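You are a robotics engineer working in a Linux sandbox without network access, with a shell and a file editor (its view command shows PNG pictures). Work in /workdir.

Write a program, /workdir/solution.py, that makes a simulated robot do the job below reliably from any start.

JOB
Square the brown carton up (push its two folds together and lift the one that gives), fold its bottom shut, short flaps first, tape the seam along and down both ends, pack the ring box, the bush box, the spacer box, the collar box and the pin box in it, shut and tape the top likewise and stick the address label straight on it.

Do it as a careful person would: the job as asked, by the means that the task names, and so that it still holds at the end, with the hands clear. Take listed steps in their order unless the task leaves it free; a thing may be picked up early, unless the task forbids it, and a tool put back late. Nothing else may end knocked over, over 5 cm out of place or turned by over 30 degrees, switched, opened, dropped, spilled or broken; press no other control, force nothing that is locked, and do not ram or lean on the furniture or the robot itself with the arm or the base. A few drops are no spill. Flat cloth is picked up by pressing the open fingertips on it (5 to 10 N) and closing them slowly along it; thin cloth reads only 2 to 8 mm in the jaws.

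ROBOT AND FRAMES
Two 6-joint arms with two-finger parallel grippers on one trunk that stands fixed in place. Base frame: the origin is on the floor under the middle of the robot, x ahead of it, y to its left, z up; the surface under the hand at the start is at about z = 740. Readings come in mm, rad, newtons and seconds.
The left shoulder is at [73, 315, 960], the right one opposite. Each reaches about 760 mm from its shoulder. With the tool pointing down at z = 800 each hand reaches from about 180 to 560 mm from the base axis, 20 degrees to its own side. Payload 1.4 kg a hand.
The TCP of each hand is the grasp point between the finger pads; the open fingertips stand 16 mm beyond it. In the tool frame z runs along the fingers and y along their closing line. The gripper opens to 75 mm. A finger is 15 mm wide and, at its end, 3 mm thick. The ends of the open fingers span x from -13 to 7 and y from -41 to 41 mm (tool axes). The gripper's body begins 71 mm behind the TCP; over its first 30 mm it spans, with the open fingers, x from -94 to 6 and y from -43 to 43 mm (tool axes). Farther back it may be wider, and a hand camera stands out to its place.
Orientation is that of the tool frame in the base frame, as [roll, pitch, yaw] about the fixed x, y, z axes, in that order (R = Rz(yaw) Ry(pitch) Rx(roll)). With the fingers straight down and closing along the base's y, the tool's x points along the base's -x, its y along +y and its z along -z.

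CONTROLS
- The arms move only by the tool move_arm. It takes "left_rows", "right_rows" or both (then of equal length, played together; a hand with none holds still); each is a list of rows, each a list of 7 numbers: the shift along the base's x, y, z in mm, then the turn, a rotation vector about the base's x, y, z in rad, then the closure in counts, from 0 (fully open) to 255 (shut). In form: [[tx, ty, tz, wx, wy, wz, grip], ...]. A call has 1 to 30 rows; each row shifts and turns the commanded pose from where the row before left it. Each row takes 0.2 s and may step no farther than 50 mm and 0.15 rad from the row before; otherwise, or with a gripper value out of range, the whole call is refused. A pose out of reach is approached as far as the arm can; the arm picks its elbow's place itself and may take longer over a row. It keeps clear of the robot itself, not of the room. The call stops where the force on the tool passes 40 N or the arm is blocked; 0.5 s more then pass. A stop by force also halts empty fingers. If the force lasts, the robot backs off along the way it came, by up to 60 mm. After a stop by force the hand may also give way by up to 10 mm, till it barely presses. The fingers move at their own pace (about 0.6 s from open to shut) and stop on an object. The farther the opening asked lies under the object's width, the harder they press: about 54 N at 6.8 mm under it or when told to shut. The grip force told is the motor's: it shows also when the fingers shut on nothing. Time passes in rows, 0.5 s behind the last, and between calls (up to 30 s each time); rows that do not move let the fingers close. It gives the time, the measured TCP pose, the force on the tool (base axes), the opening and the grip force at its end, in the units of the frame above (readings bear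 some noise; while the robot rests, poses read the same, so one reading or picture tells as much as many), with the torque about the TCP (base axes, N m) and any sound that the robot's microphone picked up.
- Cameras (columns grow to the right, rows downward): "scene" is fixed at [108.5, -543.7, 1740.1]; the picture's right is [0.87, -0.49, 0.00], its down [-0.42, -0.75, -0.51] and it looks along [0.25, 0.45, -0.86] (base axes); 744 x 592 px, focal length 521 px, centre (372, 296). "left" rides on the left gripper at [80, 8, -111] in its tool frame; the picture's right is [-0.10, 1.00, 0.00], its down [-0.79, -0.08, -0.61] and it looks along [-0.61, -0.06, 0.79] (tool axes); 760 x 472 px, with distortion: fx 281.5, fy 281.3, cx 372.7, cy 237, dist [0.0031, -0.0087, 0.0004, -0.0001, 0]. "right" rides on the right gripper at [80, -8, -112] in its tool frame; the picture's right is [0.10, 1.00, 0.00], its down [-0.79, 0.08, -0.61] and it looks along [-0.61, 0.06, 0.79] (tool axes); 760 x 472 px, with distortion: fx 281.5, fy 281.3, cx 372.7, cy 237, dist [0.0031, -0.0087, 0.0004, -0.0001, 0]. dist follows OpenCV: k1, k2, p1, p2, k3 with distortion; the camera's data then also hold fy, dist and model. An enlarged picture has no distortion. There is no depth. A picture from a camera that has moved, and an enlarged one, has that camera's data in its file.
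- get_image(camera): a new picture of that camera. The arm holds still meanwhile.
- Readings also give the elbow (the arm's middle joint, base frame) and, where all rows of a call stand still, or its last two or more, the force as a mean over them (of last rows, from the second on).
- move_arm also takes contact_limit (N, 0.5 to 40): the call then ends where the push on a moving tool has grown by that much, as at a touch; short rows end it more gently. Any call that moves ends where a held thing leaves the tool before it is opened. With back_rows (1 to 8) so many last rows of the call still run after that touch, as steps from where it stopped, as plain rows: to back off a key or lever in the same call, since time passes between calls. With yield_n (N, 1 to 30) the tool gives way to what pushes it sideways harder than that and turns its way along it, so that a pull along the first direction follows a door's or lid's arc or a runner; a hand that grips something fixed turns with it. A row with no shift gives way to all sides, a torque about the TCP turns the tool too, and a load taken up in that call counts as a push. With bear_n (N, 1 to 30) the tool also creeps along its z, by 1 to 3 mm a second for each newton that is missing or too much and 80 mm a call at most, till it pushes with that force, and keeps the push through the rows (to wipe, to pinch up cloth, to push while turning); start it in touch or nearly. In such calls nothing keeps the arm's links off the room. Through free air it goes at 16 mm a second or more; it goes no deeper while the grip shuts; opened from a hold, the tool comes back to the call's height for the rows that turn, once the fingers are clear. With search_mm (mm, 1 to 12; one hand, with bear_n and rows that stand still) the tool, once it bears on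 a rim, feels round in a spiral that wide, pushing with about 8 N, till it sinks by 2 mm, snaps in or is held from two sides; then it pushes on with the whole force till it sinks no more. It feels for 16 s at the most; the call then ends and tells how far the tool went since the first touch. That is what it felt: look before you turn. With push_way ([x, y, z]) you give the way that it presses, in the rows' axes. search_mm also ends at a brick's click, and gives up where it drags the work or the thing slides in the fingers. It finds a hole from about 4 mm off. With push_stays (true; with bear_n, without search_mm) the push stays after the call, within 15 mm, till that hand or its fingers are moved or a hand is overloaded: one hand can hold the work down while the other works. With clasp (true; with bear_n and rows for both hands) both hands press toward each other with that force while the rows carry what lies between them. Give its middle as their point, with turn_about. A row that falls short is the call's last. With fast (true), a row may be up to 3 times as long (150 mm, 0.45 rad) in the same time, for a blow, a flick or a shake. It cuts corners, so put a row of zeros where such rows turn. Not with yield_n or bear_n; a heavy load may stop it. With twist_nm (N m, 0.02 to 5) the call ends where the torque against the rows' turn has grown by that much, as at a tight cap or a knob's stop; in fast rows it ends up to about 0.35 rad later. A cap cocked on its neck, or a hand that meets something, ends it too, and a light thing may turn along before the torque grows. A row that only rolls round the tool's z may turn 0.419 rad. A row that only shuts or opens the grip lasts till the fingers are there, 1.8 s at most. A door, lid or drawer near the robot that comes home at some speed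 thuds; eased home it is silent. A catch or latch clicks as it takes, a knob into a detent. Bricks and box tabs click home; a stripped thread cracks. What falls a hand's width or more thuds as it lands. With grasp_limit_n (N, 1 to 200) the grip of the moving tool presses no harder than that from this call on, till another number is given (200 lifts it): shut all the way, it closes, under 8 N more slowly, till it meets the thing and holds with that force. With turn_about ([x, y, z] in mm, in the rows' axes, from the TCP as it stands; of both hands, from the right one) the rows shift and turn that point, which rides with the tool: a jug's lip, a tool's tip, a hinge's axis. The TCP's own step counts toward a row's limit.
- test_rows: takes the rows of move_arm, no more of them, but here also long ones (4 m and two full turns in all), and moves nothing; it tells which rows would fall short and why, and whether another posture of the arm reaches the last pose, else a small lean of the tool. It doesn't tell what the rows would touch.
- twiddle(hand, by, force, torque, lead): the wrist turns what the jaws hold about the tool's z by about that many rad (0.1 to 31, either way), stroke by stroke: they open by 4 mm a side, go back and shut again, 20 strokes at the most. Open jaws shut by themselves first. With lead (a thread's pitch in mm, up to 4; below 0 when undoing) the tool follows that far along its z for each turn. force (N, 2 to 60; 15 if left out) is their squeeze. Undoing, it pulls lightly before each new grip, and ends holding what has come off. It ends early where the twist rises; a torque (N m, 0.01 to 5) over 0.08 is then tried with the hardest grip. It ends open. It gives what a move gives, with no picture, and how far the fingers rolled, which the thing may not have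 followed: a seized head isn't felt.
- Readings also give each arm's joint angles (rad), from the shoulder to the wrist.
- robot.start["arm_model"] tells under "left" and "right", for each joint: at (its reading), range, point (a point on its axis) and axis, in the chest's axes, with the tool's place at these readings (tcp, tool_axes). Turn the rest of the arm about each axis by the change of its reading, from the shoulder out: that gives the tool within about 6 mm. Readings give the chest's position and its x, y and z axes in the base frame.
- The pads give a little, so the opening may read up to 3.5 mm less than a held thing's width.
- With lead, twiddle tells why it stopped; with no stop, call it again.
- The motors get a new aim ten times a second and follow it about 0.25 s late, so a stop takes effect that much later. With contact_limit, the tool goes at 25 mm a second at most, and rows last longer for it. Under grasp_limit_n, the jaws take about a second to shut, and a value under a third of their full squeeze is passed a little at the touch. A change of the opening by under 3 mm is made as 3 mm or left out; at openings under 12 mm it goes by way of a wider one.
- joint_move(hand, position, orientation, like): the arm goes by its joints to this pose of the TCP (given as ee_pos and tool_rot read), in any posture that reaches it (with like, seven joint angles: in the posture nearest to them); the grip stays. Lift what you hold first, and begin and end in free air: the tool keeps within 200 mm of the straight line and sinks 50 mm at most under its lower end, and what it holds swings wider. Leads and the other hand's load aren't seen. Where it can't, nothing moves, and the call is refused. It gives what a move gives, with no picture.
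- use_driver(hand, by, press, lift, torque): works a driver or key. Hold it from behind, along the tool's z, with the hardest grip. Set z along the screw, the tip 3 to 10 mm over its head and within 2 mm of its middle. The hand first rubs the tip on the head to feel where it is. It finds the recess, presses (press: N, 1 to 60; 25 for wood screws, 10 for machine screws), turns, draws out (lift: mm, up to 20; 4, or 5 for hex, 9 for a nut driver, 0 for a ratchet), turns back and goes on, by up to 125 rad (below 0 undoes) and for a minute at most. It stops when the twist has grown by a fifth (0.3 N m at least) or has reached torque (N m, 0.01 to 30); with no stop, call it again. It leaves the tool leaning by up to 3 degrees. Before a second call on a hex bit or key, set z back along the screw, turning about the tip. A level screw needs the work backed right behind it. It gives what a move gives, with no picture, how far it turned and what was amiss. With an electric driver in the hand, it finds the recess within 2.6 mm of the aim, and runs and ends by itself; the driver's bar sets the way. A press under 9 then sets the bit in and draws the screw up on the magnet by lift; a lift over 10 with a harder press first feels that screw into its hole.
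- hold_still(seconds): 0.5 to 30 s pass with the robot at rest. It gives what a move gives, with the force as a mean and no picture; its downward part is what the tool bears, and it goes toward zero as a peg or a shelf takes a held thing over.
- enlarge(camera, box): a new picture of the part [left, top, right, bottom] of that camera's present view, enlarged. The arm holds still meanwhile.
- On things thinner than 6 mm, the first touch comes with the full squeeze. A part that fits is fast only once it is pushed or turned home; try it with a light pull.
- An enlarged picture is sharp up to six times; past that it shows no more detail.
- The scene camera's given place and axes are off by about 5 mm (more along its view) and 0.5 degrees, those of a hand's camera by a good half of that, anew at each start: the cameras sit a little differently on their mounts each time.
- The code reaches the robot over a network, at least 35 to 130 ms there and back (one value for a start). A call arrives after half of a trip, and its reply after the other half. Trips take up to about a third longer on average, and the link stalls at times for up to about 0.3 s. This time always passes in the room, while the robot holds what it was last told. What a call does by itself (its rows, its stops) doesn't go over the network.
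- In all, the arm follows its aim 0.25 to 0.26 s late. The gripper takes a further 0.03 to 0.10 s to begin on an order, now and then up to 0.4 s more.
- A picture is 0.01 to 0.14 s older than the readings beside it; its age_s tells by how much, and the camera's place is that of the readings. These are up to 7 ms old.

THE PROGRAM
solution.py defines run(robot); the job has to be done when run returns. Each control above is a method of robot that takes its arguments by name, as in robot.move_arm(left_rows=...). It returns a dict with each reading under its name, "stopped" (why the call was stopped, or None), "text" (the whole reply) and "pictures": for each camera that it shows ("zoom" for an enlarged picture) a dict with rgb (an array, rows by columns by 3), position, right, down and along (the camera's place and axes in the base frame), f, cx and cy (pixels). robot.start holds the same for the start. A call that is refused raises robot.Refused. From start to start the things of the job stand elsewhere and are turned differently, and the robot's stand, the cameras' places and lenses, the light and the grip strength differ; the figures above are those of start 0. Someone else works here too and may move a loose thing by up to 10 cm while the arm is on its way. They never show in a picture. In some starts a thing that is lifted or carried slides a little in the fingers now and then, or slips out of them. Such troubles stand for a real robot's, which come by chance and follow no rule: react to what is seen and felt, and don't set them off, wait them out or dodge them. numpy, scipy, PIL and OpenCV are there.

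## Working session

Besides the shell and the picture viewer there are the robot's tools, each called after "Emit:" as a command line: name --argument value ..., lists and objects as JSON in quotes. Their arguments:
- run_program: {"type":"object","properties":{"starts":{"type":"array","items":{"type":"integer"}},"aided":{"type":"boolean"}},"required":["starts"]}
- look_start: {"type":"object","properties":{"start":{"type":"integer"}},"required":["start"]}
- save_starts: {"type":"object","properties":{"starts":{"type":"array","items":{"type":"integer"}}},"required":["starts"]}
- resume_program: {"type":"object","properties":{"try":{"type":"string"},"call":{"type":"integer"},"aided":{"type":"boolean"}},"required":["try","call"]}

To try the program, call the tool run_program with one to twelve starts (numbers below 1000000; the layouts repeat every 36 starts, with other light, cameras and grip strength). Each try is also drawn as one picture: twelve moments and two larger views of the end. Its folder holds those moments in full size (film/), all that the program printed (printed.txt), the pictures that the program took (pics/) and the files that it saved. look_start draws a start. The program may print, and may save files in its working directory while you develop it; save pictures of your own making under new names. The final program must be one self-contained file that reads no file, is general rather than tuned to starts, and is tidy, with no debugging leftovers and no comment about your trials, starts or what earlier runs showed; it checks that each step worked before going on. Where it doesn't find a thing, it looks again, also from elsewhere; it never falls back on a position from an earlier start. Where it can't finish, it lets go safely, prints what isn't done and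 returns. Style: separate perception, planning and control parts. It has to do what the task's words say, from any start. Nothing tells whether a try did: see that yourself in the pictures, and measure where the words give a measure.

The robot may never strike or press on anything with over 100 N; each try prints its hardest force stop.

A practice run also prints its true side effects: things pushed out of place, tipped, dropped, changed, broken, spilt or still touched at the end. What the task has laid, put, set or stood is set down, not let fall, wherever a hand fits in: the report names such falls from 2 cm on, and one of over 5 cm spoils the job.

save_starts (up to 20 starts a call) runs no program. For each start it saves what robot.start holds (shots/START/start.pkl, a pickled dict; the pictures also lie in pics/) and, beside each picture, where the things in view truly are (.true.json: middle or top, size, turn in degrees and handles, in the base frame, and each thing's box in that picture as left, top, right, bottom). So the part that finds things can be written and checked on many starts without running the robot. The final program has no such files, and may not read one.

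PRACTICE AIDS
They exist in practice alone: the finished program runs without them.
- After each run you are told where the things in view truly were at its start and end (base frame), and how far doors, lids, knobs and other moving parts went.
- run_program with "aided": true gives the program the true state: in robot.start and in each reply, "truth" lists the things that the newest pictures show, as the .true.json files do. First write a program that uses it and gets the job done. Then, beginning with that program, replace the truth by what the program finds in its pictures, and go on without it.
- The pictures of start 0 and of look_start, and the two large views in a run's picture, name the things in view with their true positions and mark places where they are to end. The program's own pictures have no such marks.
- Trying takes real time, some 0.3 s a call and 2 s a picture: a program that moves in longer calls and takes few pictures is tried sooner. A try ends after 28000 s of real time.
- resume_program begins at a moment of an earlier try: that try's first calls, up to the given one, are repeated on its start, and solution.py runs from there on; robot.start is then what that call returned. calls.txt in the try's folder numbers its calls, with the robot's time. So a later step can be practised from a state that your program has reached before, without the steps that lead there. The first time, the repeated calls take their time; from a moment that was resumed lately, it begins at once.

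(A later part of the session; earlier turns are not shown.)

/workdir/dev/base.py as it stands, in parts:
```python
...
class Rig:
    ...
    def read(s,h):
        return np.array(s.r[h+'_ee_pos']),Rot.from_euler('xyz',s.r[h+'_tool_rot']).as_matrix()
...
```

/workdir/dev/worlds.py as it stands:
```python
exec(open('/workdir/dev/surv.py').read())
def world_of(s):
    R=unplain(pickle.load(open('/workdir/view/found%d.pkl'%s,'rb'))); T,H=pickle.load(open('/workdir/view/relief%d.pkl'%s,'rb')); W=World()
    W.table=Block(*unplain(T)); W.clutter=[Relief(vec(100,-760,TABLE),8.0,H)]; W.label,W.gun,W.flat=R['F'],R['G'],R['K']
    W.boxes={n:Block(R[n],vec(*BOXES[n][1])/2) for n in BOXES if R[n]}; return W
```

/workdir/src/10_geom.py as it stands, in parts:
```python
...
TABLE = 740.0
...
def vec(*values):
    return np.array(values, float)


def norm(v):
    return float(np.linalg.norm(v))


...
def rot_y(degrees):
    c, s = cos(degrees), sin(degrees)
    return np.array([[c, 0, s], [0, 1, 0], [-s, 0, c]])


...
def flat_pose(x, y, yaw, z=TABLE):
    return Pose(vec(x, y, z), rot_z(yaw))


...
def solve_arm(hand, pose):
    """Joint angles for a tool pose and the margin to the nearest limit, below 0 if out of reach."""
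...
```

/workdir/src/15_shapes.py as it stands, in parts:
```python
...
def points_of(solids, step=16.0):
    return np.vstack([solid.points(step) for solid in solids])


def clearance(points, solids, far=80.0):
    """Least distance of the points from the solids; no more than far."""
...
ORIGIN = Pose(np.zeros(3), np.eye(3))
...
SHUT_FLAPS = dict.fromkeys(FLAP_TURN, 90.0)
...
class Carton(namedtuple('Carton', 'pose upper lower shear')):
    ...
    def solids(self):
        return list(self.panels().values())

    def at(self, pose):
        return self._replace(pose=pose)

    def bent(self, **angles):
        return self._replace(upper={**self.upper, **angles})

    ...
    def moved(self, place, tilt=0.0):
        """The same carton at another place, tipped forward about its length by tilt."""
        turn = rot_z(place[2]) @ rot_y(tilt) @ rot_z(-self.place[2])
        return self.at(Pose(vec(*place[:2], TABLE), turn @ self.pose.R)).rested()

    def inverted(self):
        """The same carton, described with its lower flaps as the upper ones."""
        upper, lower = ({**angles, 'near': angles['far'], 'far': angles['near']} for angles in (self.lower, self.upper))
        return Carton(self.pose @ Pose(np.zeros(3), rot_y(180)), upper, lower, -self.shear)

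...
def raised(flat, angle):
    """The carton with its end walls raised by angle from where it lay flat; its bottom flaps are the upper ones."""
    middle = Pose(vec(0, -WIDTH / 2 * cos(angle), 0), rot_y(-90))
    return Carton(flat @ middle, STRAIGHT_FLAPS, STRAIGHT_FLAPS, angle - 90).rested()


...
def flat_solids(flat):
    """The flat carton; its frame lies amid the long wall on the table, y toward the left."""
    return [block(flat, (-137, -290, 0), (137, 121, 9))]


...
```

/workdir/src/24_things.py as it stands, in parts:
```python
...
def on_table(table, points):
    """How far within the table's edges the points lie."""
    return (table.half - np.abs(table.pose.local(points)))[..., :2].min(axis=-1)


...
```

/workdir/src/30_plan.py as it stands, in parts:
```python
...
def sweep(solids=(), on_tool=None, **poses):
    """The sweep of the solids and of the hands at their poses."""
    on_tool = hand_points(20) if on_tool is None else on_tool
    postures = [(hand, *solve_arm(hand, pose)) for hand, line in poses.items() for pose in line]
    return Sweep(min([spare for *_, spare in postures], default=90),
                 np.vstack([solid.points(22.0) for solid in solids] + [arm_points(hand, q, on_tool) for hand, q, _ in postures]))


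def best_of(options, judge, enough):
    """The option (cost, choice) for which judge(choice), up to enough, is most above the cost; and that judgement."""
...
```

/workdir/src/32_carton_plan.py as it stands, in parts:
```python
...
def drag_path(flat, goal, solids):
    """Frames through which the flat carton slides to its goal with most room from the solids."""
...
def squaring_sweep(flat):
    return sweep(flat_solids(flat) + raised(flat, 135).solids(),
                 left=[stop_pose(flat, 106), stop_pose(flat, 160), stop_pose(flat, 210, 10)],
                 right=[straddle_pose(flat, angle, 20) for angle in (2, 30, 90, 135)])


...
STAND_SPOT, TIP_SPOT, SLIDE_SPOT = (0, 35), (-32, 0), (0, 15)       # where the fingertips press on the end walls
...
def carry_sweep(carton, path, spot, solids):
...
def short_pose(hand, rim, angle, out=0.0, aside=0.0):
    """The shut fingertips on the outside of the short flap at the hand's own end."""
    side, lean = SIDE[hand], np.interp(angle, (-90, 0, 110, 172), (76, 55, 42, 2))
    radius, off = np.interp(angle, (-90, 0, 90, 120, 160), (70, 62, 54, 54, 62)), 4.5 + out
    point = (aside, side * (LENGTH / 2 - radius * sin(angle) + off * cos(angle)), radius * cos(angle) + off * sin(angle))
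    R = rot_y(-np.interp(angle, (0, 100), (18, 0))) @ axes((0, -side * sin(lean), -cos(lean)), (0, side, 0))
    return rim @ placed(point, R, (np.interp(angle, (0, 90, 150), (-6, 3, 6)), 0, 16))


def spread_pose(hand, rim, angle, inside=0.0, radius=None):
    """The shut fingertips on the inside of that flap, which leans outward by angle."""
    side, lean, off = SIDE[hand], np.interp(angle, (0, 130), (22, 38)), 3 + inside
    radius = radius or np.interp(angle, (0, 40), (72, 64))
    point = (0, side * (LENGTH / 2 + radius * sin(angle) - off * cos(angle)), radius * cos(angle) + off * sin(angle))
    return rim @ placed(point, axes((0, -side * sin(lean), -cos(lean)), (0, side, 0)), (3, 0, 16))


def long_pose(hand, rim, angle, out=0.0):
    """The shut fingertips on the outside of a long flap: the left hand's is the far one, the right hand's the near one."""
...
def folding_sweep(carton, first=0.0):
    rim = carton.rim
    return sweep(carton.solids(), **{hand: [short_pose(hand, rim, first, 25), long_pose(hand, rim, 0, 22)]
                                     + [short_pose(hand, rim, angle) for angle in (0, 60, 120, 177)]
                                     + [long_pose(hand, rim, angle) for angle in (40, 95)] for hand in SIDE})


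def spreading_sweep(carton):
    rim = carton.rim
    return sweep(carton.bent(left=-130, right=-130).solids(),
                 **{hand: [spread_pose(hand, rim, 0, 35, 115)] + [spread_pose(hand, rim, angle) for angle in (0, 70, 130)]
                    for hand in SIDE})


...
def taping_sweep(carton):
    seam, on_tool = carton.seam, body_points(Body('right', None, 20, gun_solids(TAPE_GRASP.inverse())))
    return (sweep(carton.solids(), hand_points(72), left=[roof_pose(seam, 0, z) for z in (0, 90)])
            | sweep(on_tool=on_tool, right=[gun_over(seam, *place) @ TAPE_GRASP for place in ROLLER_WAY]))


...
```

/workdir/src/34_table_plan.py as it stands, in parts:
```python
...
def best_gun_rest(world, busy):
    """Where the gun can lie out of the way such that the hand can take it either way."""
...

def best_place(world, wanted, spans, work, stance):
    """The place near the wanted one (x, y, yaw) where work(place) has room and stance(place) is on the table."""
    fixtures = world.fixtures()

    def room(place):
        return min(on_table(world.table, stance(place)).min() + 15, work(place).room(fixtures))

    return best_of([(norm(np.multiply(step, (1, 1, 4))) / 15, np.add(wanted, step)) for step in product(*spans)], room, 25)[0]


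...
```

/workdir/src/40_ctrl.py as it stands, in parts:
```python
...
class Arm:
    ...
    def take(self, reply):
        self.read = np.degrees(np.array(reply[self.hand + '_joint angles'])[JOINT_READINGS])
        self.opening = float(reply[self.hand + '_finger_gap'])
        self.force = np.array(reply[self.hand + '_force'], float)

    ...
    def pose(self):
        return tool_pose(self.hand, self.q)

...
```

```bash
cd /workdir; python3 - <<'E'
p='/workdir/src/32_carton_plan.py'; s=open(p).read()
s=s.replace("np.interp(angle, (-90, 0, 110, 172), (76, 55, 42, 2))","np.interp(angle, (-75, 0, 110, 172), (72, 55, 42, 2))")
s=s.replace("R = rot_y(-np.interp(angle, (0, 100), (18, 0))) @","R = rot_y(-np.interp(angle, (-75, 0, 100), (0, 18, 0))) @")
open(p,'w').write(s)
p='/workdir/src/34_table_plan.py'; s=open(p).read()
a=s.index("def best_place(")
s=s[:a]+'''def best_place(world, wanted, spans, carton, *works):
    """The place (x, y, yaw) near the wanted one where the carton stands on the table and each work(place) has room."""
    fixtures = world.fixtures()

    def room(place):
        low = points_of(carton.moved(place).solids(), 1e3)
        least = on_table(world.table, place + 0.8 * (low[low[:, 2] < TABLE + 5] - place)).min()
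        for work in works:
            least = min(least, work(place).room(fixtures)) if least > -10 else least
        return least

    return best_of([(norm(np.multiply(step, (1, 1, 4))) / 12, np.add(wanted, step)) for step in product(*spans)], room, 22)[0]


class Layout:
    """Where each step is done with the carton, and the space that the steps take."""

    def __init__(self, world):
        near = (range(-80, 61, 20), range(-75, 26, 25), (0,))
        turned = (range(-80, 41, 20), range(-50, 26, 25), range(-16, 9, 8))
        fixtures, lying = world.fixtures(), raised(ORIGIN, 90)
        standing = lying.moved(lying.place, 90)
        closed = standing.bent(**SHUT_FLAPS)
        tipped = closed.moved(closed.place, 90)
        upright = tipped.moved(tipped.place, 90).inverted()
        full = upright.bent(**SHUT_FLAPS)
        taken = []

        def carried(carton, start, make_path, spot):
            return lambda place: carry_sweep(carton.moved(start), make_path(carton.moved(start), place), spot, fixtures)

        def choose(wanted, spans, carton, *works):
            place = best_place(world, wanted, spans, carton, *works)
            taken.extend(work(place) for work in works)
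            return place

        def packing(place):
            return spreading_sweep(upright.moved(place)) | folding_sweep(upright.moved(place), -75)

        self.squaring = choose((410, 15, 0), near, lying, lambda place: squaring_sweep(flat_pose(*place)),
                               lambda place: sweep([flat_solids(frame)[0] for frame in drag_path(world.flat, flat_pose(*place), fixtures)[3:]]))
        self.folding = choose((400, 0, 0), near, standing, lambda place: folding_sweep(standing.moved(place)),
                              carried(lying, self.squaring, tumble_path, STAND_SPOT))
        self.bottom = choose((460, -58, 32), turned, closed, lambda place: taping_sweep(closed.moved(place)),
                             carried(closed, self.folding, slide_path, SLIDE_SPOT))
        self.tipping = choose((420, 0, 0), (near[0], near[1], (0, 12, 24)), tipped, carried(closed, self.bottom, tumble_path, TIP_SPOT))
        self.packing = choose((390, 0, 0), near, upright, packing, carried(tipped, self.tipping, tumble_path, TIP_SPOT))
        self.top = choose((460, -58, 32), turned, full, lambda place: taping_sweep(full.moved(place)),
                          carried(full, self.packing, slide_path, SLIDE_SPOT))
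        self.taken = taken
        taken.append(sweep([flat_solids(frame)[0] for frame in drag_path(world.flat, flat_pose(*self.squaring), fixtures)]))
        points = np.vstack([step.points for step in taken])
        points = points[points[:, 2] < TABLE + 90]
        self.busy = points[np.unique(np.rint(points / 12), axis=0, return_index=True)[1]]
        self.gun_rest = best_gun_rest(world, self.busy)
'''
open(p,'w').write(s)
E
cat > dev/t24.py <<'E'
exec(open('/workdir/dev/worlds.py').read())
for s in map(int,sys.argv[1:]):
    W=world_of(s); t=time.time(); L=Layout(W); F=W.fixtures()
    print(s,'edge %.0f'%W.table.pose.at(-450,0,0)[0],*['%d,%d,%d'%tuple(p) for p in (L.squaring,L.folding,L.bottom,L.tipping,L.packing,L.top)],'gun',L.gun_rest.p[:2].astype(int),int(L.gun_rest.yaw),'%.0fs'%(time.time()-t))
    print('    ',' '.join('%s %d/%d'%(k,v.spare,clearance(v.points,F)) for k,v in zip('sq drag fold stand tape slide tip pack right tape slide'.split(),L.taken)),flush=True)
E
(python3 dev/t24.py 0 6 8 9 10 13 > /tmp/a.txt 2>&1 &) ; python3 dev/t24.py 14 16 17 21 22 23; sleep 20; cat /tmp/a.txt
```

```text
14 edge 324 470,-60,0 420,-25,0 460,-58,32 460,25,12 430,0,0 460,-58,32 gun [ 370 -360] -80 14s
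     sq 11/28 drag 90/80 fold 13/64 stand 7/64 tape 34/41 slide 20/64 tip 4/62 pack 2/64 right 7/10 tape 19/36 slide 13/57
16 edge 176 350,-60,0 320,-50,0 440,-58,32 380,25,12 390,0,0 440,-58,32 gun [ 270 -420] -100 27s
     sq 27/23 drag 90/43 fold 15/62 stand 5/27 tape 33/23 slide 9/23 tip 7/25 pack 0/27 right 0/-13 tape 19/23 slide 16/23
17 edge 292 430,-35,0 400,-25,0 460,-58,32 420,-50,0 430,0,0 460,-58,32 gun [ 350 -400] -90 13s
     sq 23/20 drag 90/80 fold 24/64 stand 9/52 tape 34/41 slide 21/64 tip 8/59 pack 2/64 right 5/5 tape 19/36 slide 13/64
21 edge 282 430,-35,0 400,-25,0 460,-58,32 420,-50,0 430,0,0 460,-58,32 gun [ 370 -400] -90 12s
     sq 23/20 drag 90/80 fold 24/64 stand 9/52 tape 34/41 slide 21/64 tip 8/54 pack 2/53 right 5/5 tape 19/36 slide 13/64
22 edge 223 390,-60,0 360,-50,0 460,-58,32 380,-25,0 390,0,0 460,-58,32 gun [ 330 -440] -100 14s
     sq 24/22 drag 90/80 fold 17/64 stand 8/34 tape 34/41 slide 17/63 tip 9/45 pack 0/46 right 8/-6 tape 19/36 slide 13/52
23 edge 170 330,-60,0 340,-50,0 440,-58,32 380,25,12 390,0,0 440,-58,32 gun [ 270 -440] -110 27s
     sq 29/25 drag 90/48 fold 16/64 stand 5/11 tape 33/29 slide 18/23 tip 7/26 pack 0/30 right 0/-13 tape 19/29 slide 16/23
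0 edge 224 390,-35,0 320,-25,0 460,-58,32 380,-25,0 390,0,0 460,-58,32 gun [ 310 -400] -100 16s
     sq 28/19 drag 90/80 fold 27/62 stand 10/42 tape 34/41 slide 8/39 tip 9/45 pack 0/37 right 8/-6 tape 19/36 slide 13/39
6 edge 274 410,-35,0 380,-50,0 460,-58,32 420,-50,0 430,0,0 460,-58,32 gun [ 370 -460] -100 18s
     sq 26/21 drag 90/73 fold 18/64 stand 7/47 tape 34/41 slide 21/64 tip 8/52 pack 2/45 right 5/5 tape 19/36 slide 13/32
8 edge 180 390,-35,0 320,-25,0 440,-58,24 400,-50,12 390,0,0 460,-33,16 gun [ 310 -340] -80 38s
     sq 28/19 drag 90/42 fold 27/62 stand 10/42 tape 30/23 slide 20/23 tip 10/23 pack 0/3 right 3/-2 tape 10/14 slide 5/14
9 edge 180 390,-60,0 360,-50,0 440,-58,24 400,-50,12 390,0,0 440,-58,24 gun [ 310 -420] -110 19s
     sq 24/23 drag 90/49 fold 17/64 stand 8/34 tape 30/23 slide 20/23 tip 10/23 pack 0/29 right 3/-13 tape 20/22 slide 22/22
10 edge 219 370,-35,0 320,-25,0 460,-58,32 380,-25,0 390,0,0 460,-58,32 gun [ 310 -420] -100 14s
     sq 30/23 drag 90/47 fold 27/62 stand 9/37 tape 34/41 slide 8/30 tip 9/45 pack 0/-2 right 14/-1 tape 19/36 slide 13/22
```

```bash
cd /workdir; cat > dev/t25.py <<'E'
exec(open('/workdir/dev/worlds.py').read())
standing=raised(ORIGIN,90).moved(vec(0,0,0),90); closed=standing.bent(**SHUT_FLAPS); upright=closed.moved(closed.place,180).inverted()
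for x,y in ((350,0),(400,0),(350,-50),(350,50),(400,-50),(400,50)):
    rim=upright.moved(vec(x,y,0)).rim; h='left'; print(x,y,end=': ')
    for n,p in [('s-75,25',short_pose(h,rim,-75,25))]+[('s%d'%a,short_pose(h,rim,a)) for a in (-75,-60,-30,0,60,120,177)]+[('sp in',spread_pose(h,rim,0,35,115))]+[('sp%d'%a,spread_pose(h,rim,a)) for a in (0,70,130)]+[('l%d'%a,long_pose(h,rim,a)) for a in (0,40,95)]:
        q,m=solve_arm(h,p); print(n,'%.0f'%m,q.astype(int) if m<12 else '',end=';')
    print()
E
python3 dev/t25.py
```

```text
350 0: s-75,25 -4 [ -10   34  119   56   20 -121];s-75 -1 [  -9   29  119   58   20 -118];s-60 8 [  -7   20  123   50   22 -109];s-30 26 ;s0 36 ;s60 45 ;s120 54 ;s177 48 ;sp in 25 ;sp0 34 ;sp70 43 ;sp130 41 ;l0 49 ;l40 45 ;l95 46 ;
400 0: s-75,25 0 [  -9   40  105   59   20 -117];s-75 3 [  -8   36  106   60   19 -115];s-60 11 [  -6   28  111   52   21 -106];s-30 26 ;s0 37 ;s60 46 ;s120 56 ;s177 43 ;sp in 21 ;sp0 30 ;sp70 40 ;sp130 39 ;l0 47 ;l40 44 ;l95 45 ;
350 -50: s-75,25 16 ;s-75 16 ;s-60 20 ;s-30 30 ;s0 35 ;s60 49 ;s120 60 ;s177 44 ;sp in 26 ;sp0 35 ;sp70 48 ;sp130 47 ;l0 53 ;l40 48 ;l95 50 ;
350 50: s-75,25 -22 [ -20   41  110   74   26 -139];s-75 -20 [ -18   36  111   77   25 -137];s-60 -13 [ -16   28  115   70   26 -131];s-30 6 [ -10   11  125   52   28 -112];s0 27 ;s60 44 ;s120 50 ;s177 52 ;sp in 24 ;sp0 31 ;sp70 32 ;sp130 29 ;l0 45 ;l40 42 ;l95 43 ;
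400 -50: s-75,25 16 ;s-75 16 ;s-60 20 ;s-30 29 ;s0 42 ;s60 50 ;s120 58 ;s177 38 ;sp in 20 ;sp0 30 ;sp70 44 ;sp130 49 ;l0 51 ;l40 47 ;l95 48 ;
400 50: s-75,25 -17 [ -17   47   96   78   24 -135];s-75 -15 [ -16   43   97   80   24 -133];s-60 -9 [ -14   35  102   72   24 -126];s-30 9 [  -8   19  113   52   27 -108];s0 27 ;s60 43 ;s120 50 ;s177 46 ;sp in 20 ;sp0 28 ;sp70 32 ;sp130 29 ;l0 44 ;l40 41 ;l95 42 ;
```

```bash
cd /workdir; wc -l src/*.py dev/*.py | tail -60; cat src/10_geom.py src/15_shapes.py
```

```text
   208 src/32_carton_plan.py
   186 src/34_table_plan.py
   248 src/40_ctrl.py
    81 src/50_moves.py
    39 src/60_job.py
    50 dev/ba.py
    44 dev/ba2.py
    61 dev/ba3.py
     7 dev/ba4.py
    32 dev/ba5.py
   111 dev/base.py
    10 dev/build.py
   106 dev/dev.py
    24 dev/e1.py
    42 dev/e10.py
    10 dev/e11.py
    23 dev/e2.py
    12 dev/e3.py
    16 dev/e4.py
    16 dev/e5.py
    13 dev/e6.py
    33 dev/e7.py
    39 dev/e8.py
    42 dev/e9.py
    18 dev/kin0.py
     5 dev/last.py
    31 dev/lay.py
     4 dev/lib.py
    24 dev/mont.py
    20 dev/rect.py
    14 dev/summ.py
    34 dev/surv.py
    13 dev/t1.py
    22 dev/t10.py
     9 dev/t11.py
     6 dev/t12.py
    21 dev/t13.py
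    24 dev/t14.py
     8 dev/t15.py
     9 dev/t16.py
     8 dev/t17.py
    12 dev/t18.py
    36 dev/t19.py
    17 dev/t2.py
    23 dev/t20.py
    15 dev/t21.py
     9 dev/t22.py
    18 dev/t23.py
     5 dev/t24.py
     7 dev/t25.py
     4 dev/t3.py
     5 dev/t4.py
    14 dev/t5.py
     6 dev/t6.py
    17 dev/t7.py
     4 dev/t8.py
     4 dev/t9.py
     9 dev/t_kin.py
     5 dev/worlds.py
  3034 total
import math
from collections import namedtuple
from itertools import combinations, product

import cv2
import numpy as np
from scipy import ndimage, sparse
from scipy.optimize import least_squares
from scipy.spatial.transform import Rotation

# =============================================================================
# Geometry and arm kinematics (mm, base frame)
# =============================================================================

TABLE = 740.0
SIDE = {'left': 1.0, 'right': -1.0}
OTHER = {'left': 'right', 'right': 'left'}
rad, deg = math.radians, math.degrees


class Trouble(Exception):
    """A step could not be done or did not check out."""


class Stopped(Trouble):
    """The robot ended a move early."""


def vec(*values):
    return np.array(values, float)


def norm(v):
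    return float(np.linalg.norm(v))


def unit(v):
    return np.asarray(v, float) / norm(v)


def sin(degrees):
    return math.sin(rad(degrees))


def cos(degrees):
    return math.cos(rad(degrees))


def wrap(angle, period=360.0):
    return (angle + period / 2) % period - period / 2


def rot_x(degrees):
    c, s = cos(degrees), sin(degrees)
    return np.array([[1, 0, 0], [0, c, -s], [0, s, c]])


def rot_y(degrees):
    c, s = cos(degrees), sin(degrees)
    return np.array([[c, 0, s], [0, 1, 0], [-s, 0, c]])


def rot_z(degrees):
    c, s = cos(degrees), sin(degrees)
    return np.array([[c, -s, 0], [s, c, 0], [0, 0, 1]])


def to_rotvec(R):
    return Rotation.from_matrix(R).as_rotvec()


def from_rotvec(w):
    return Rotation.from_rotvec(w).as_matrix()


def axes(z, x):
    """The rotation whose z is the given way and whose x is nearest to the other."""
    z = unit(z)
    x = unit(np.asarray(x, float) - z * (np.asarray(x, float) @ z))
    return np.column_stack([x, np.cross(z, x), z])


DOWN = np.diag([-1.0, 1.0, -1.0])
UP = vec(0, 0, 1)


class Pose(namedtuple('Pose', 'p R')):
    """A rigid frame: origin p and axes R."""

    def __matmul__(self, other):
        return Pose(self.p + self.R @ other.p, self.R @ other.R)

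    def at(self, *point):
        """Local point(s) in the outer frame."""
        local = np.asarray(point if len(point) == 3 else point[0], float)
        return self.p + local @ self.R.T

    def local(self, point):
        return (np.asarray(point, float) - self.p) @ self.R

    def inverse(self):
        return Pose(-self.R.T @ self.p, self.R.T)

    def shifted(self, *shift):
        return Pose(self.p + np.asarray(shift if len(shift) == 3 else shift[0], float), self.R)

    def backed(self, distance):
        return Pose(self.p - distance * self.R[:, 2], self.R)

    def toward(self, other, share):
        turn = to_rotvec(other.R @ self.R.T)
        return Pose(self.p + share * (other.p - self.p), from_rotvec(share * turn) @ self.R)

    def gap(self, other):
        """Distance (mm) and angle (degrees) to another frame."""
        return norm(other.p - self.p), deg(norm(to_rotvec(other.R @ self.R.T)))

    @property
    def yaw(self):
        return deg(math.atan2(self.R[1, 0], self.R[0, 0]))


def flat_pose(x, y, yaw, z=TABLE):
    return Pose(vec(x, y, z), rot_z(yaw))


def placed(point, R, tool_point):
    """The tool pose with axes R that has its own tool_point at point."""
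    return Pose(np.asarray(point, float) - R @ np.asarray(tool_point, float), R)


LIMITS = np.degrees([[-2.58, 3.02], [-1.536, 2.059], [0.035, 3.054],
                     [-1.536, 1.536], [0.035, 3.107], [-2.059, 2.059]])
UPPER_ARM, FOREARM, WRIST = 264.0, vec(245, 0, 60), 74.0
WRIST_TO_TCP = vec(44, 0, 166.3)
TOOL_AT_ZERO = np.array([[0, 0, 1.0], [0, 1, 0], [-1, 0, 0]])


def arm_links(hand, q):
    """Frames of the upper arm, forearm, wrist link, wrist and tool for joint angles in degrees."""
    s = SIDE[hand]
    R = rot_z(-s * q[0])
    upper = Pose(vec(60, 300 * s, 960) + 20 * R[:, 0], R @ rot_y(q[1]))
    fore = Pose(upper.at(0, 0, UPPER_ARM), upper.R @ rot_y(q[2] - 90))
    link = Pose(fore.at(FOREARM), fore.R @ rot_y(q[3]))
    wrist = Pose(link.at(WRIST, 0, 0), link.R @ rot_z(s * (q[4] - 90)))
    R = wrist.R @ rot_x(-s * q[5]) @ TOOL_AT_ZERO
    return upper, fore, link, wrist, Pose(wrist.p + R @ WRIST_TO_TCP, R)


def tool_pose(hand, q):
    return arm_links(hand, q)[-1]


def solve_arm(hand, pose):
    """Joint angles for a tool pose and the margin to the nearest limit, below 0 if out of reach."""
    s = SIDE[hand]
    wrist = pose.p - pose.R @ WRIST_TO_TCP - vec(60, 300 * s, 960)
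    swing = deg(math.atan2(wrist[1], wrist[0]))
    wrist = rot_z(-swing) @ wrist - vec(20, 0, 0)
    R = rot_z(-swing) @ pose.R
    sideways = deg(math.asin(min(1.0, max(-1.0, R[1, 2]))))
    pitch = deg(math.atan2(-R[2, 2], R[0, 2]))
    pitch += 360 if pitch < -115 else 0
    rest = (rot_y(pitch) @ rot_z(sideways)).T @ R @ TOOL_AT_ZERO.T
    roll = deg(math.atan2(rest[2, 1], rest[1, 1]))
    joint = wrist - WRIST * vec(cos(pitch), 0, -sin(pitch))
    span, fore = math.hypot(joint[0], joint[2]), norm(FOREARM)
    bend = deg(math.acos(min(1.0, max(-1.0, (span ** 2 - UPPER_ARM ** 2 - fore ** 2) / (2 * UPPER_ARM * fore)))))
    lift = deg(math.atan2(joint[0], joint[2]) - math.atan2(fore * sin(bend), UPPER_ARM + fore * cos(bend)))
    elbow = bend + deg(math.atan2(FOREARM[2], FOREARM[0]))
    q = vec(-s * swing, lift, elbow, pitch + 90 - lift - elbow, s * sideways + 90, -s * roll)
    return q, min((q - LIMITS[:, 0]).min(), (LIMITS[:, 1] - q).min(), (UPPER_ARM + fore - span) / 1.5)


def jacobian(hand, q):
    """Tool motion (m, rad) for each radian of each joint."""
    s = SIDE[hand]
    upper, fore, link, wrist, tool = arm_links(hand, q)
    ways = [-s * UP, upper.R[:, 1], fore.R[:, 1], link.R[:, 1], s * link.R[:, 2], -s * wrist.R[:, 0]]
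    points = [vec(60, 300 * s, 0), upper.p, fore.p, link.p, wrist.p, wrist.p]
    return np.array([np.r_[np.cross(w, tool.p - p) / 1000, w] for w, p in zip(ways, points)]).T



# =============================================================================
# Shapes: the arms as points, things as blocks and drums
# =============================================================================

class Block(namedtuple('Block', 'pose half')):
    def distance(self, points):
        d = np.abs(self.pose.local(points)) - self.half
        return np.linalg.norm(np.maximum(d, 0), axis=-1) + np.minimum(d.max(axis=-1), 0)

    @property
    def reach(self):
        return norm(self.half)

    def points(self, step=16.0):
        return self.pose.at(shell(-self.half, self.half, step))


class Drum(namedtuple('Drum', 'pose radius half')):
    def distance(self, points):
        p = self.pose.local(points)
        d = np.stack([np.hypot(p[..., 0], p[..., 1]) - self.radius, np.abs(p[..., 2]) - self.half], axis=-1)
        return np.linalg.norm(np.maximum(d, 0), axis=-1) + np.minimum(d.max(axis=-1), 0)

    @property
    def reach(self):
        return math.hypot(self.radius, self.half)

    def points(self, step=16.0):
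        count = max(6, int(2 * math.pi * self.radius / step))
        return self.pose.at(np.vstack([ring((0, 0, z), self.radius, count)
                                       for z in np.linspace(-self.half, self.half, int(2 * self.half / step) + 2)]))


class Relief:
    """Things of unknown shape, as heights over a grid of cells."""

    def __init__(self, corner, cell, heights):
        self.corner, self.cell, self.heights = corner, cell, heights
        empty = heights[..., None] <= cell * np.arange(60)
        self.field = cell * (ndimage.distance_transform_edt(empty) - ndimage.distance_transform_edt(~empty) - empty + 0.5)
        self.pose, self.reach = Pose(corner, np.eye(3)), math.inf

    def distance(self, points):
        return ndimage.map_coordinates(self.field, ((points - self.corner) / self.cell).T, order=1, mode='nearest').T


def block(pose, low, high):
    low, high = vec(*low), vec(*high)
    return Block(Pose(pose.at((low + high) / 2), pose.R), np.abs(high - low) / 2)


def drum(pose, centre, radius, half):
    return Drum(Pose(pose.at(centre), pose.R), radius, half)


def shell(low, high, step=16.0):
    """Points on the faces of a box."""
    ticks = [np.linspace(a, b, int(math.ceil(abs(b - a) / step)) + 1) for a, b in zip(low, high)]
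    grid = np.stack(np.meshgrid(*ticks, indexing='ij'), axis=-1).reshape(-1, 3)
    return grid[(np.isclose(grid, low) | np.isclose(grid, high)).any(axis=1)]


def ring(centre, radius, count=12):
    a = np.linspace(0, 2 * math.pi, count, endpoint=False)
    return np.asarray(centre, float) + radius * np.column_stack([np.cos(a), np.sin(a), 0 * a])


def points_of(solids, step=16.0):
    return np.vstack([solid.points(step) for solid in solids])


def clearance(points, solids, far=80.0):
    """Least distance of the points from the solids; no more than far."""
    low, high = points.min(axis=0), points.max(axis=0)
    for solid in solids:
        if norm(solid.pose.p - np.clip(solid.pose.p, low, high)) - solid.reach < far:
            far = min(far, float(solid.distance(points).min()))
    return far


ORIGIN = Pose(np.zeros(3), np.eye(3))
STAND = [block(ORIGIN, (-70, -430, 792), (170, 430, 852)), drum(ORIGIN, (-20, 0, 1200), 45, 400)]
TIP = vec(0, 0, 16)
FINGER_SECTIONS = ((16, -9, 3), (8, -17, 5.5), (0, -25, 8), (-10, -35, 11), (-20, -45, 15),
                   (-30, -57, 19), (-40, -75, 23), (-52, -97, 23))        # z, least x, thickness
FINGER = np.vstack([shell((x, 0, z), (6, t, z), 14.0) for z, x, t in FINGER_SECTIONS])


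def palm_solids(tool):
    return [block(tool, (-97, -43, -82), (5, 43, -55)), block(tool, (0, -8, -126), (66, 8, -112)),
            block(tool, (66, -20, -132), (98, 20, -102)), drum(tool, (-44, 0, -140), 32, 58)]


def link_solids(links):
    upper, fore, link = links[:3]
    return [block(link, (WRIST - 36, -30, 25), (WRIST + 36, 30, 95)), block(fore, (0, -32, 25), (275, 32, 95)),
            block(upper, (-32, -36, -30), (32, 36, 295))]


PALM = points_of(palm_solids(ORIGIN), 20.0)
LINK_POINTS = [solid.points(34.0) for solid in link_solids([ORIGIN] * 3)]


def finger_points(gap):
    finger = FINGER + (0, gap / 2, 0)
    return [finger, finger * (1, -1, 1)]


def hand_points(gap):
    """The gripper and its camera in the tool frame."""
    return np.vstack(finger_points(gap) + [PALM])


def arm_points(hand, q, on_tool):
    """The whole arm in the base frame, with on_tool as the points that ride on the tool."""
    upper, fore, link, _, tool = arm_links(hand, q)
    return np.vstack([tool.at(on_tool)] + [frame.at(points) for frame, points in zip((link, fore, upper), LINK_POINTS)])


def arm_solids(hand, q, gap):
    links = arm_links(hand, q)
    fingers = [block(links[-1], (x, side * gap / 2, top), (6, side * (gap / 2 + thick), end))
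               for top, end, x, thick in ((-5, 16, -24, 8), (-30, -5, -52, 17), (-55, -30, -92, 23))
               for side in (1, -1)]
    return link_solids(links) + palm_solids(links[-1]) + fingers


# ----------------------------------------------------------------------------- the things of the job

LENGTH, WIDTH, DEPTH, FLAP, CARD = 240.0, 170.0, 101.0, 86.0, 3.7
ENDS, SIDES = ('left', 'right'), ('near', 'far')
FLAP_TURN = {'far': 0, 'left': 90, 'near': 180, 'right': 270}
SHUT_FLAPS = dict.fromkeys(FLAP_TURN, 90.0)
STRAIGHT_FLAPS = dict.fromkeys(FLAP_TURN, 0.0)


class Carton(namedtuple('Carton', 'pose upper lower shear')):
    """The opened carton. Its frame lies amid the walls: x across, y along, z toward the upper flaps.

    A flap's angle is 0 in line with its wall and 90 when shut; shear is how far the walls are from square."""

    def panels(self):
        """Walls and flaps by name."""
        out = {}
        for name, turn in FLAP_TURN.items():
            if name in ENDS:
                wall, half = Pose(rot_z(turn) @ vec(LENGTH / 2 + 0.8, 0, 0), rot_z(turn + self.shear)), WIDTH / 2
            else:
                wall, half = Pose(rot_z(turn + self.shear) @ vec(WIDTH / 2 + 0.8, 0, 0), rot_z(turn)), LENGTH / 2
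            wall = self.pose @ wall
            out[name] = block(wall, (-CARD / 2, -half - 1, -DEPTH / 2), (CARD / 2, half + 1, DEPTH / 2))
            hinge = DEPTH / 2 - (CARD if name in ENDS else 0)
            for end, way, angles in (('upper', 1, self.upper), ('lower', -1, self.lower)):
                flap = wall @ Pose(vec(0, 0, way * hinge), rot_y(-way * angles[name]))
                out[end + ' ' + name] = block(flap, (-CARD / 2, 2 - half, 0), (CARD / 2, half - 2, way * FLAP))
        return out

    def solids(self):
        return list(self.panels().values())

    def at(self, pose):
        return self._replace(pose=pose)

    def bent(self, **angles):
        return self._replace(upper={**self.upper, **angles})

    def rested(self):
        """The same carton with its lowest point on the table."""
        low = min(panel.pose.p[2] - np.abs(panel.pose.R[2]) @ panel.half for panel in self.solids())
        return self.at(self.pose.shifted(0, 0, TABLE - low))

    @property
    def place(self):
        """Where it stands: x, y and the yaw of its length from the base's y."""
        return vec(*self.pose.p[:2], deg(math.atan2(-self.pose.R[0, 1], self.pose.R[1, 1])))

    def moved(self, place, tilt=0.0):
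        """The same carton at another place, tipped forward about its length by tilt."""
        turn = rot_z(place[2]) @ rot_y(tilt) @ rot_z(-self.place[2])
        return self.at(Pose(vec(*place[:2], TABLE), turn @ self.pose.R)).rested()

    def inverted(self):
        """The same carton, described with its lower flaps as the upper ones."""
        upper, lower = ({**angles, 'near': angles['far'], 'far': angles['near']} for angles in (self.lower, self.upper))
        return Carton(self.pose @ Pose(np.zeros(3), rot_y(180)), upper, lower, -self.shear)

    @property
    def rim(self):
        """The frame at the hinges of the upper short flaps."""
        return Pose(self.pose.at(0, 0, DEPTH / 2 - CARD), self.pose.R)

    @property
    def seam(self):
        """The frame on the shut upper flaps, x along the seam toward the left."""
        return Pose(self.pose.at(0, 0, DEPTH / 2 + CARD / 2), self.pose.R @ rot_z(90))


def raised(flat, angle):
    """The carton with its end walls raised by angle from where it lay flat; its bottom flaps are the upper ones."""
    middle = Pose(vec(0, -WIDTH / 2 * cos(angle), 0), rot_y(-90))
    return Carton(flat @ middle, STRAIGHT_FLAPS, STRAIGHT_FLAPS, angle - 90).rested()


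def flat_frame(carton):
    """The frame of the wall that a lying carton rests on."""
    return flat_pose(*carton.place) @ Pose(vec(0, -WIDTH / 2 * sin(carton.shear), 0), np.eye(3))


def flat_solids(flat):
    """The flat carton; its frame lies amid the long wall on the table, y toward the left."""
    return [block(flat, (-137, -290, 0), (137, 121, 9))]


LABEL_HALF, LABEL_HEIGHT = vec(57, 38, 0.2), TABLE + 75


def feeder_solids(label):
    return [block(label, (-35, -60, -75), (86, 60, 0)), block(label, (-57, -38, -1), (57, 38, 1))]


GUN_ROLL, ROLLER, ROLLER_RADIUS = vec(131, 26, 0), vec(235, -33, 0), 12.0
GUN_HEIGHT, GUN_WEIGHT, GUN_MIDDLE = 29.0, 4.0, vec(100, 15, 0)


def gun_solids(gun):
    """The tape gun; its frame lies amid the handle, x toward the head, y toward the roll."""
    return [block(gun, (-60, -10, -18), (65, 10, 18)), drum(gun, GUN_ROLL, 54, 27),
            drum(gun, ROLLER, ROLLER_RADIUS, 28), block(gun, (65, -32, -29), (230, 0, -25)),
            block(gun, (180, -30, -25), (226, -5, 25))]
```

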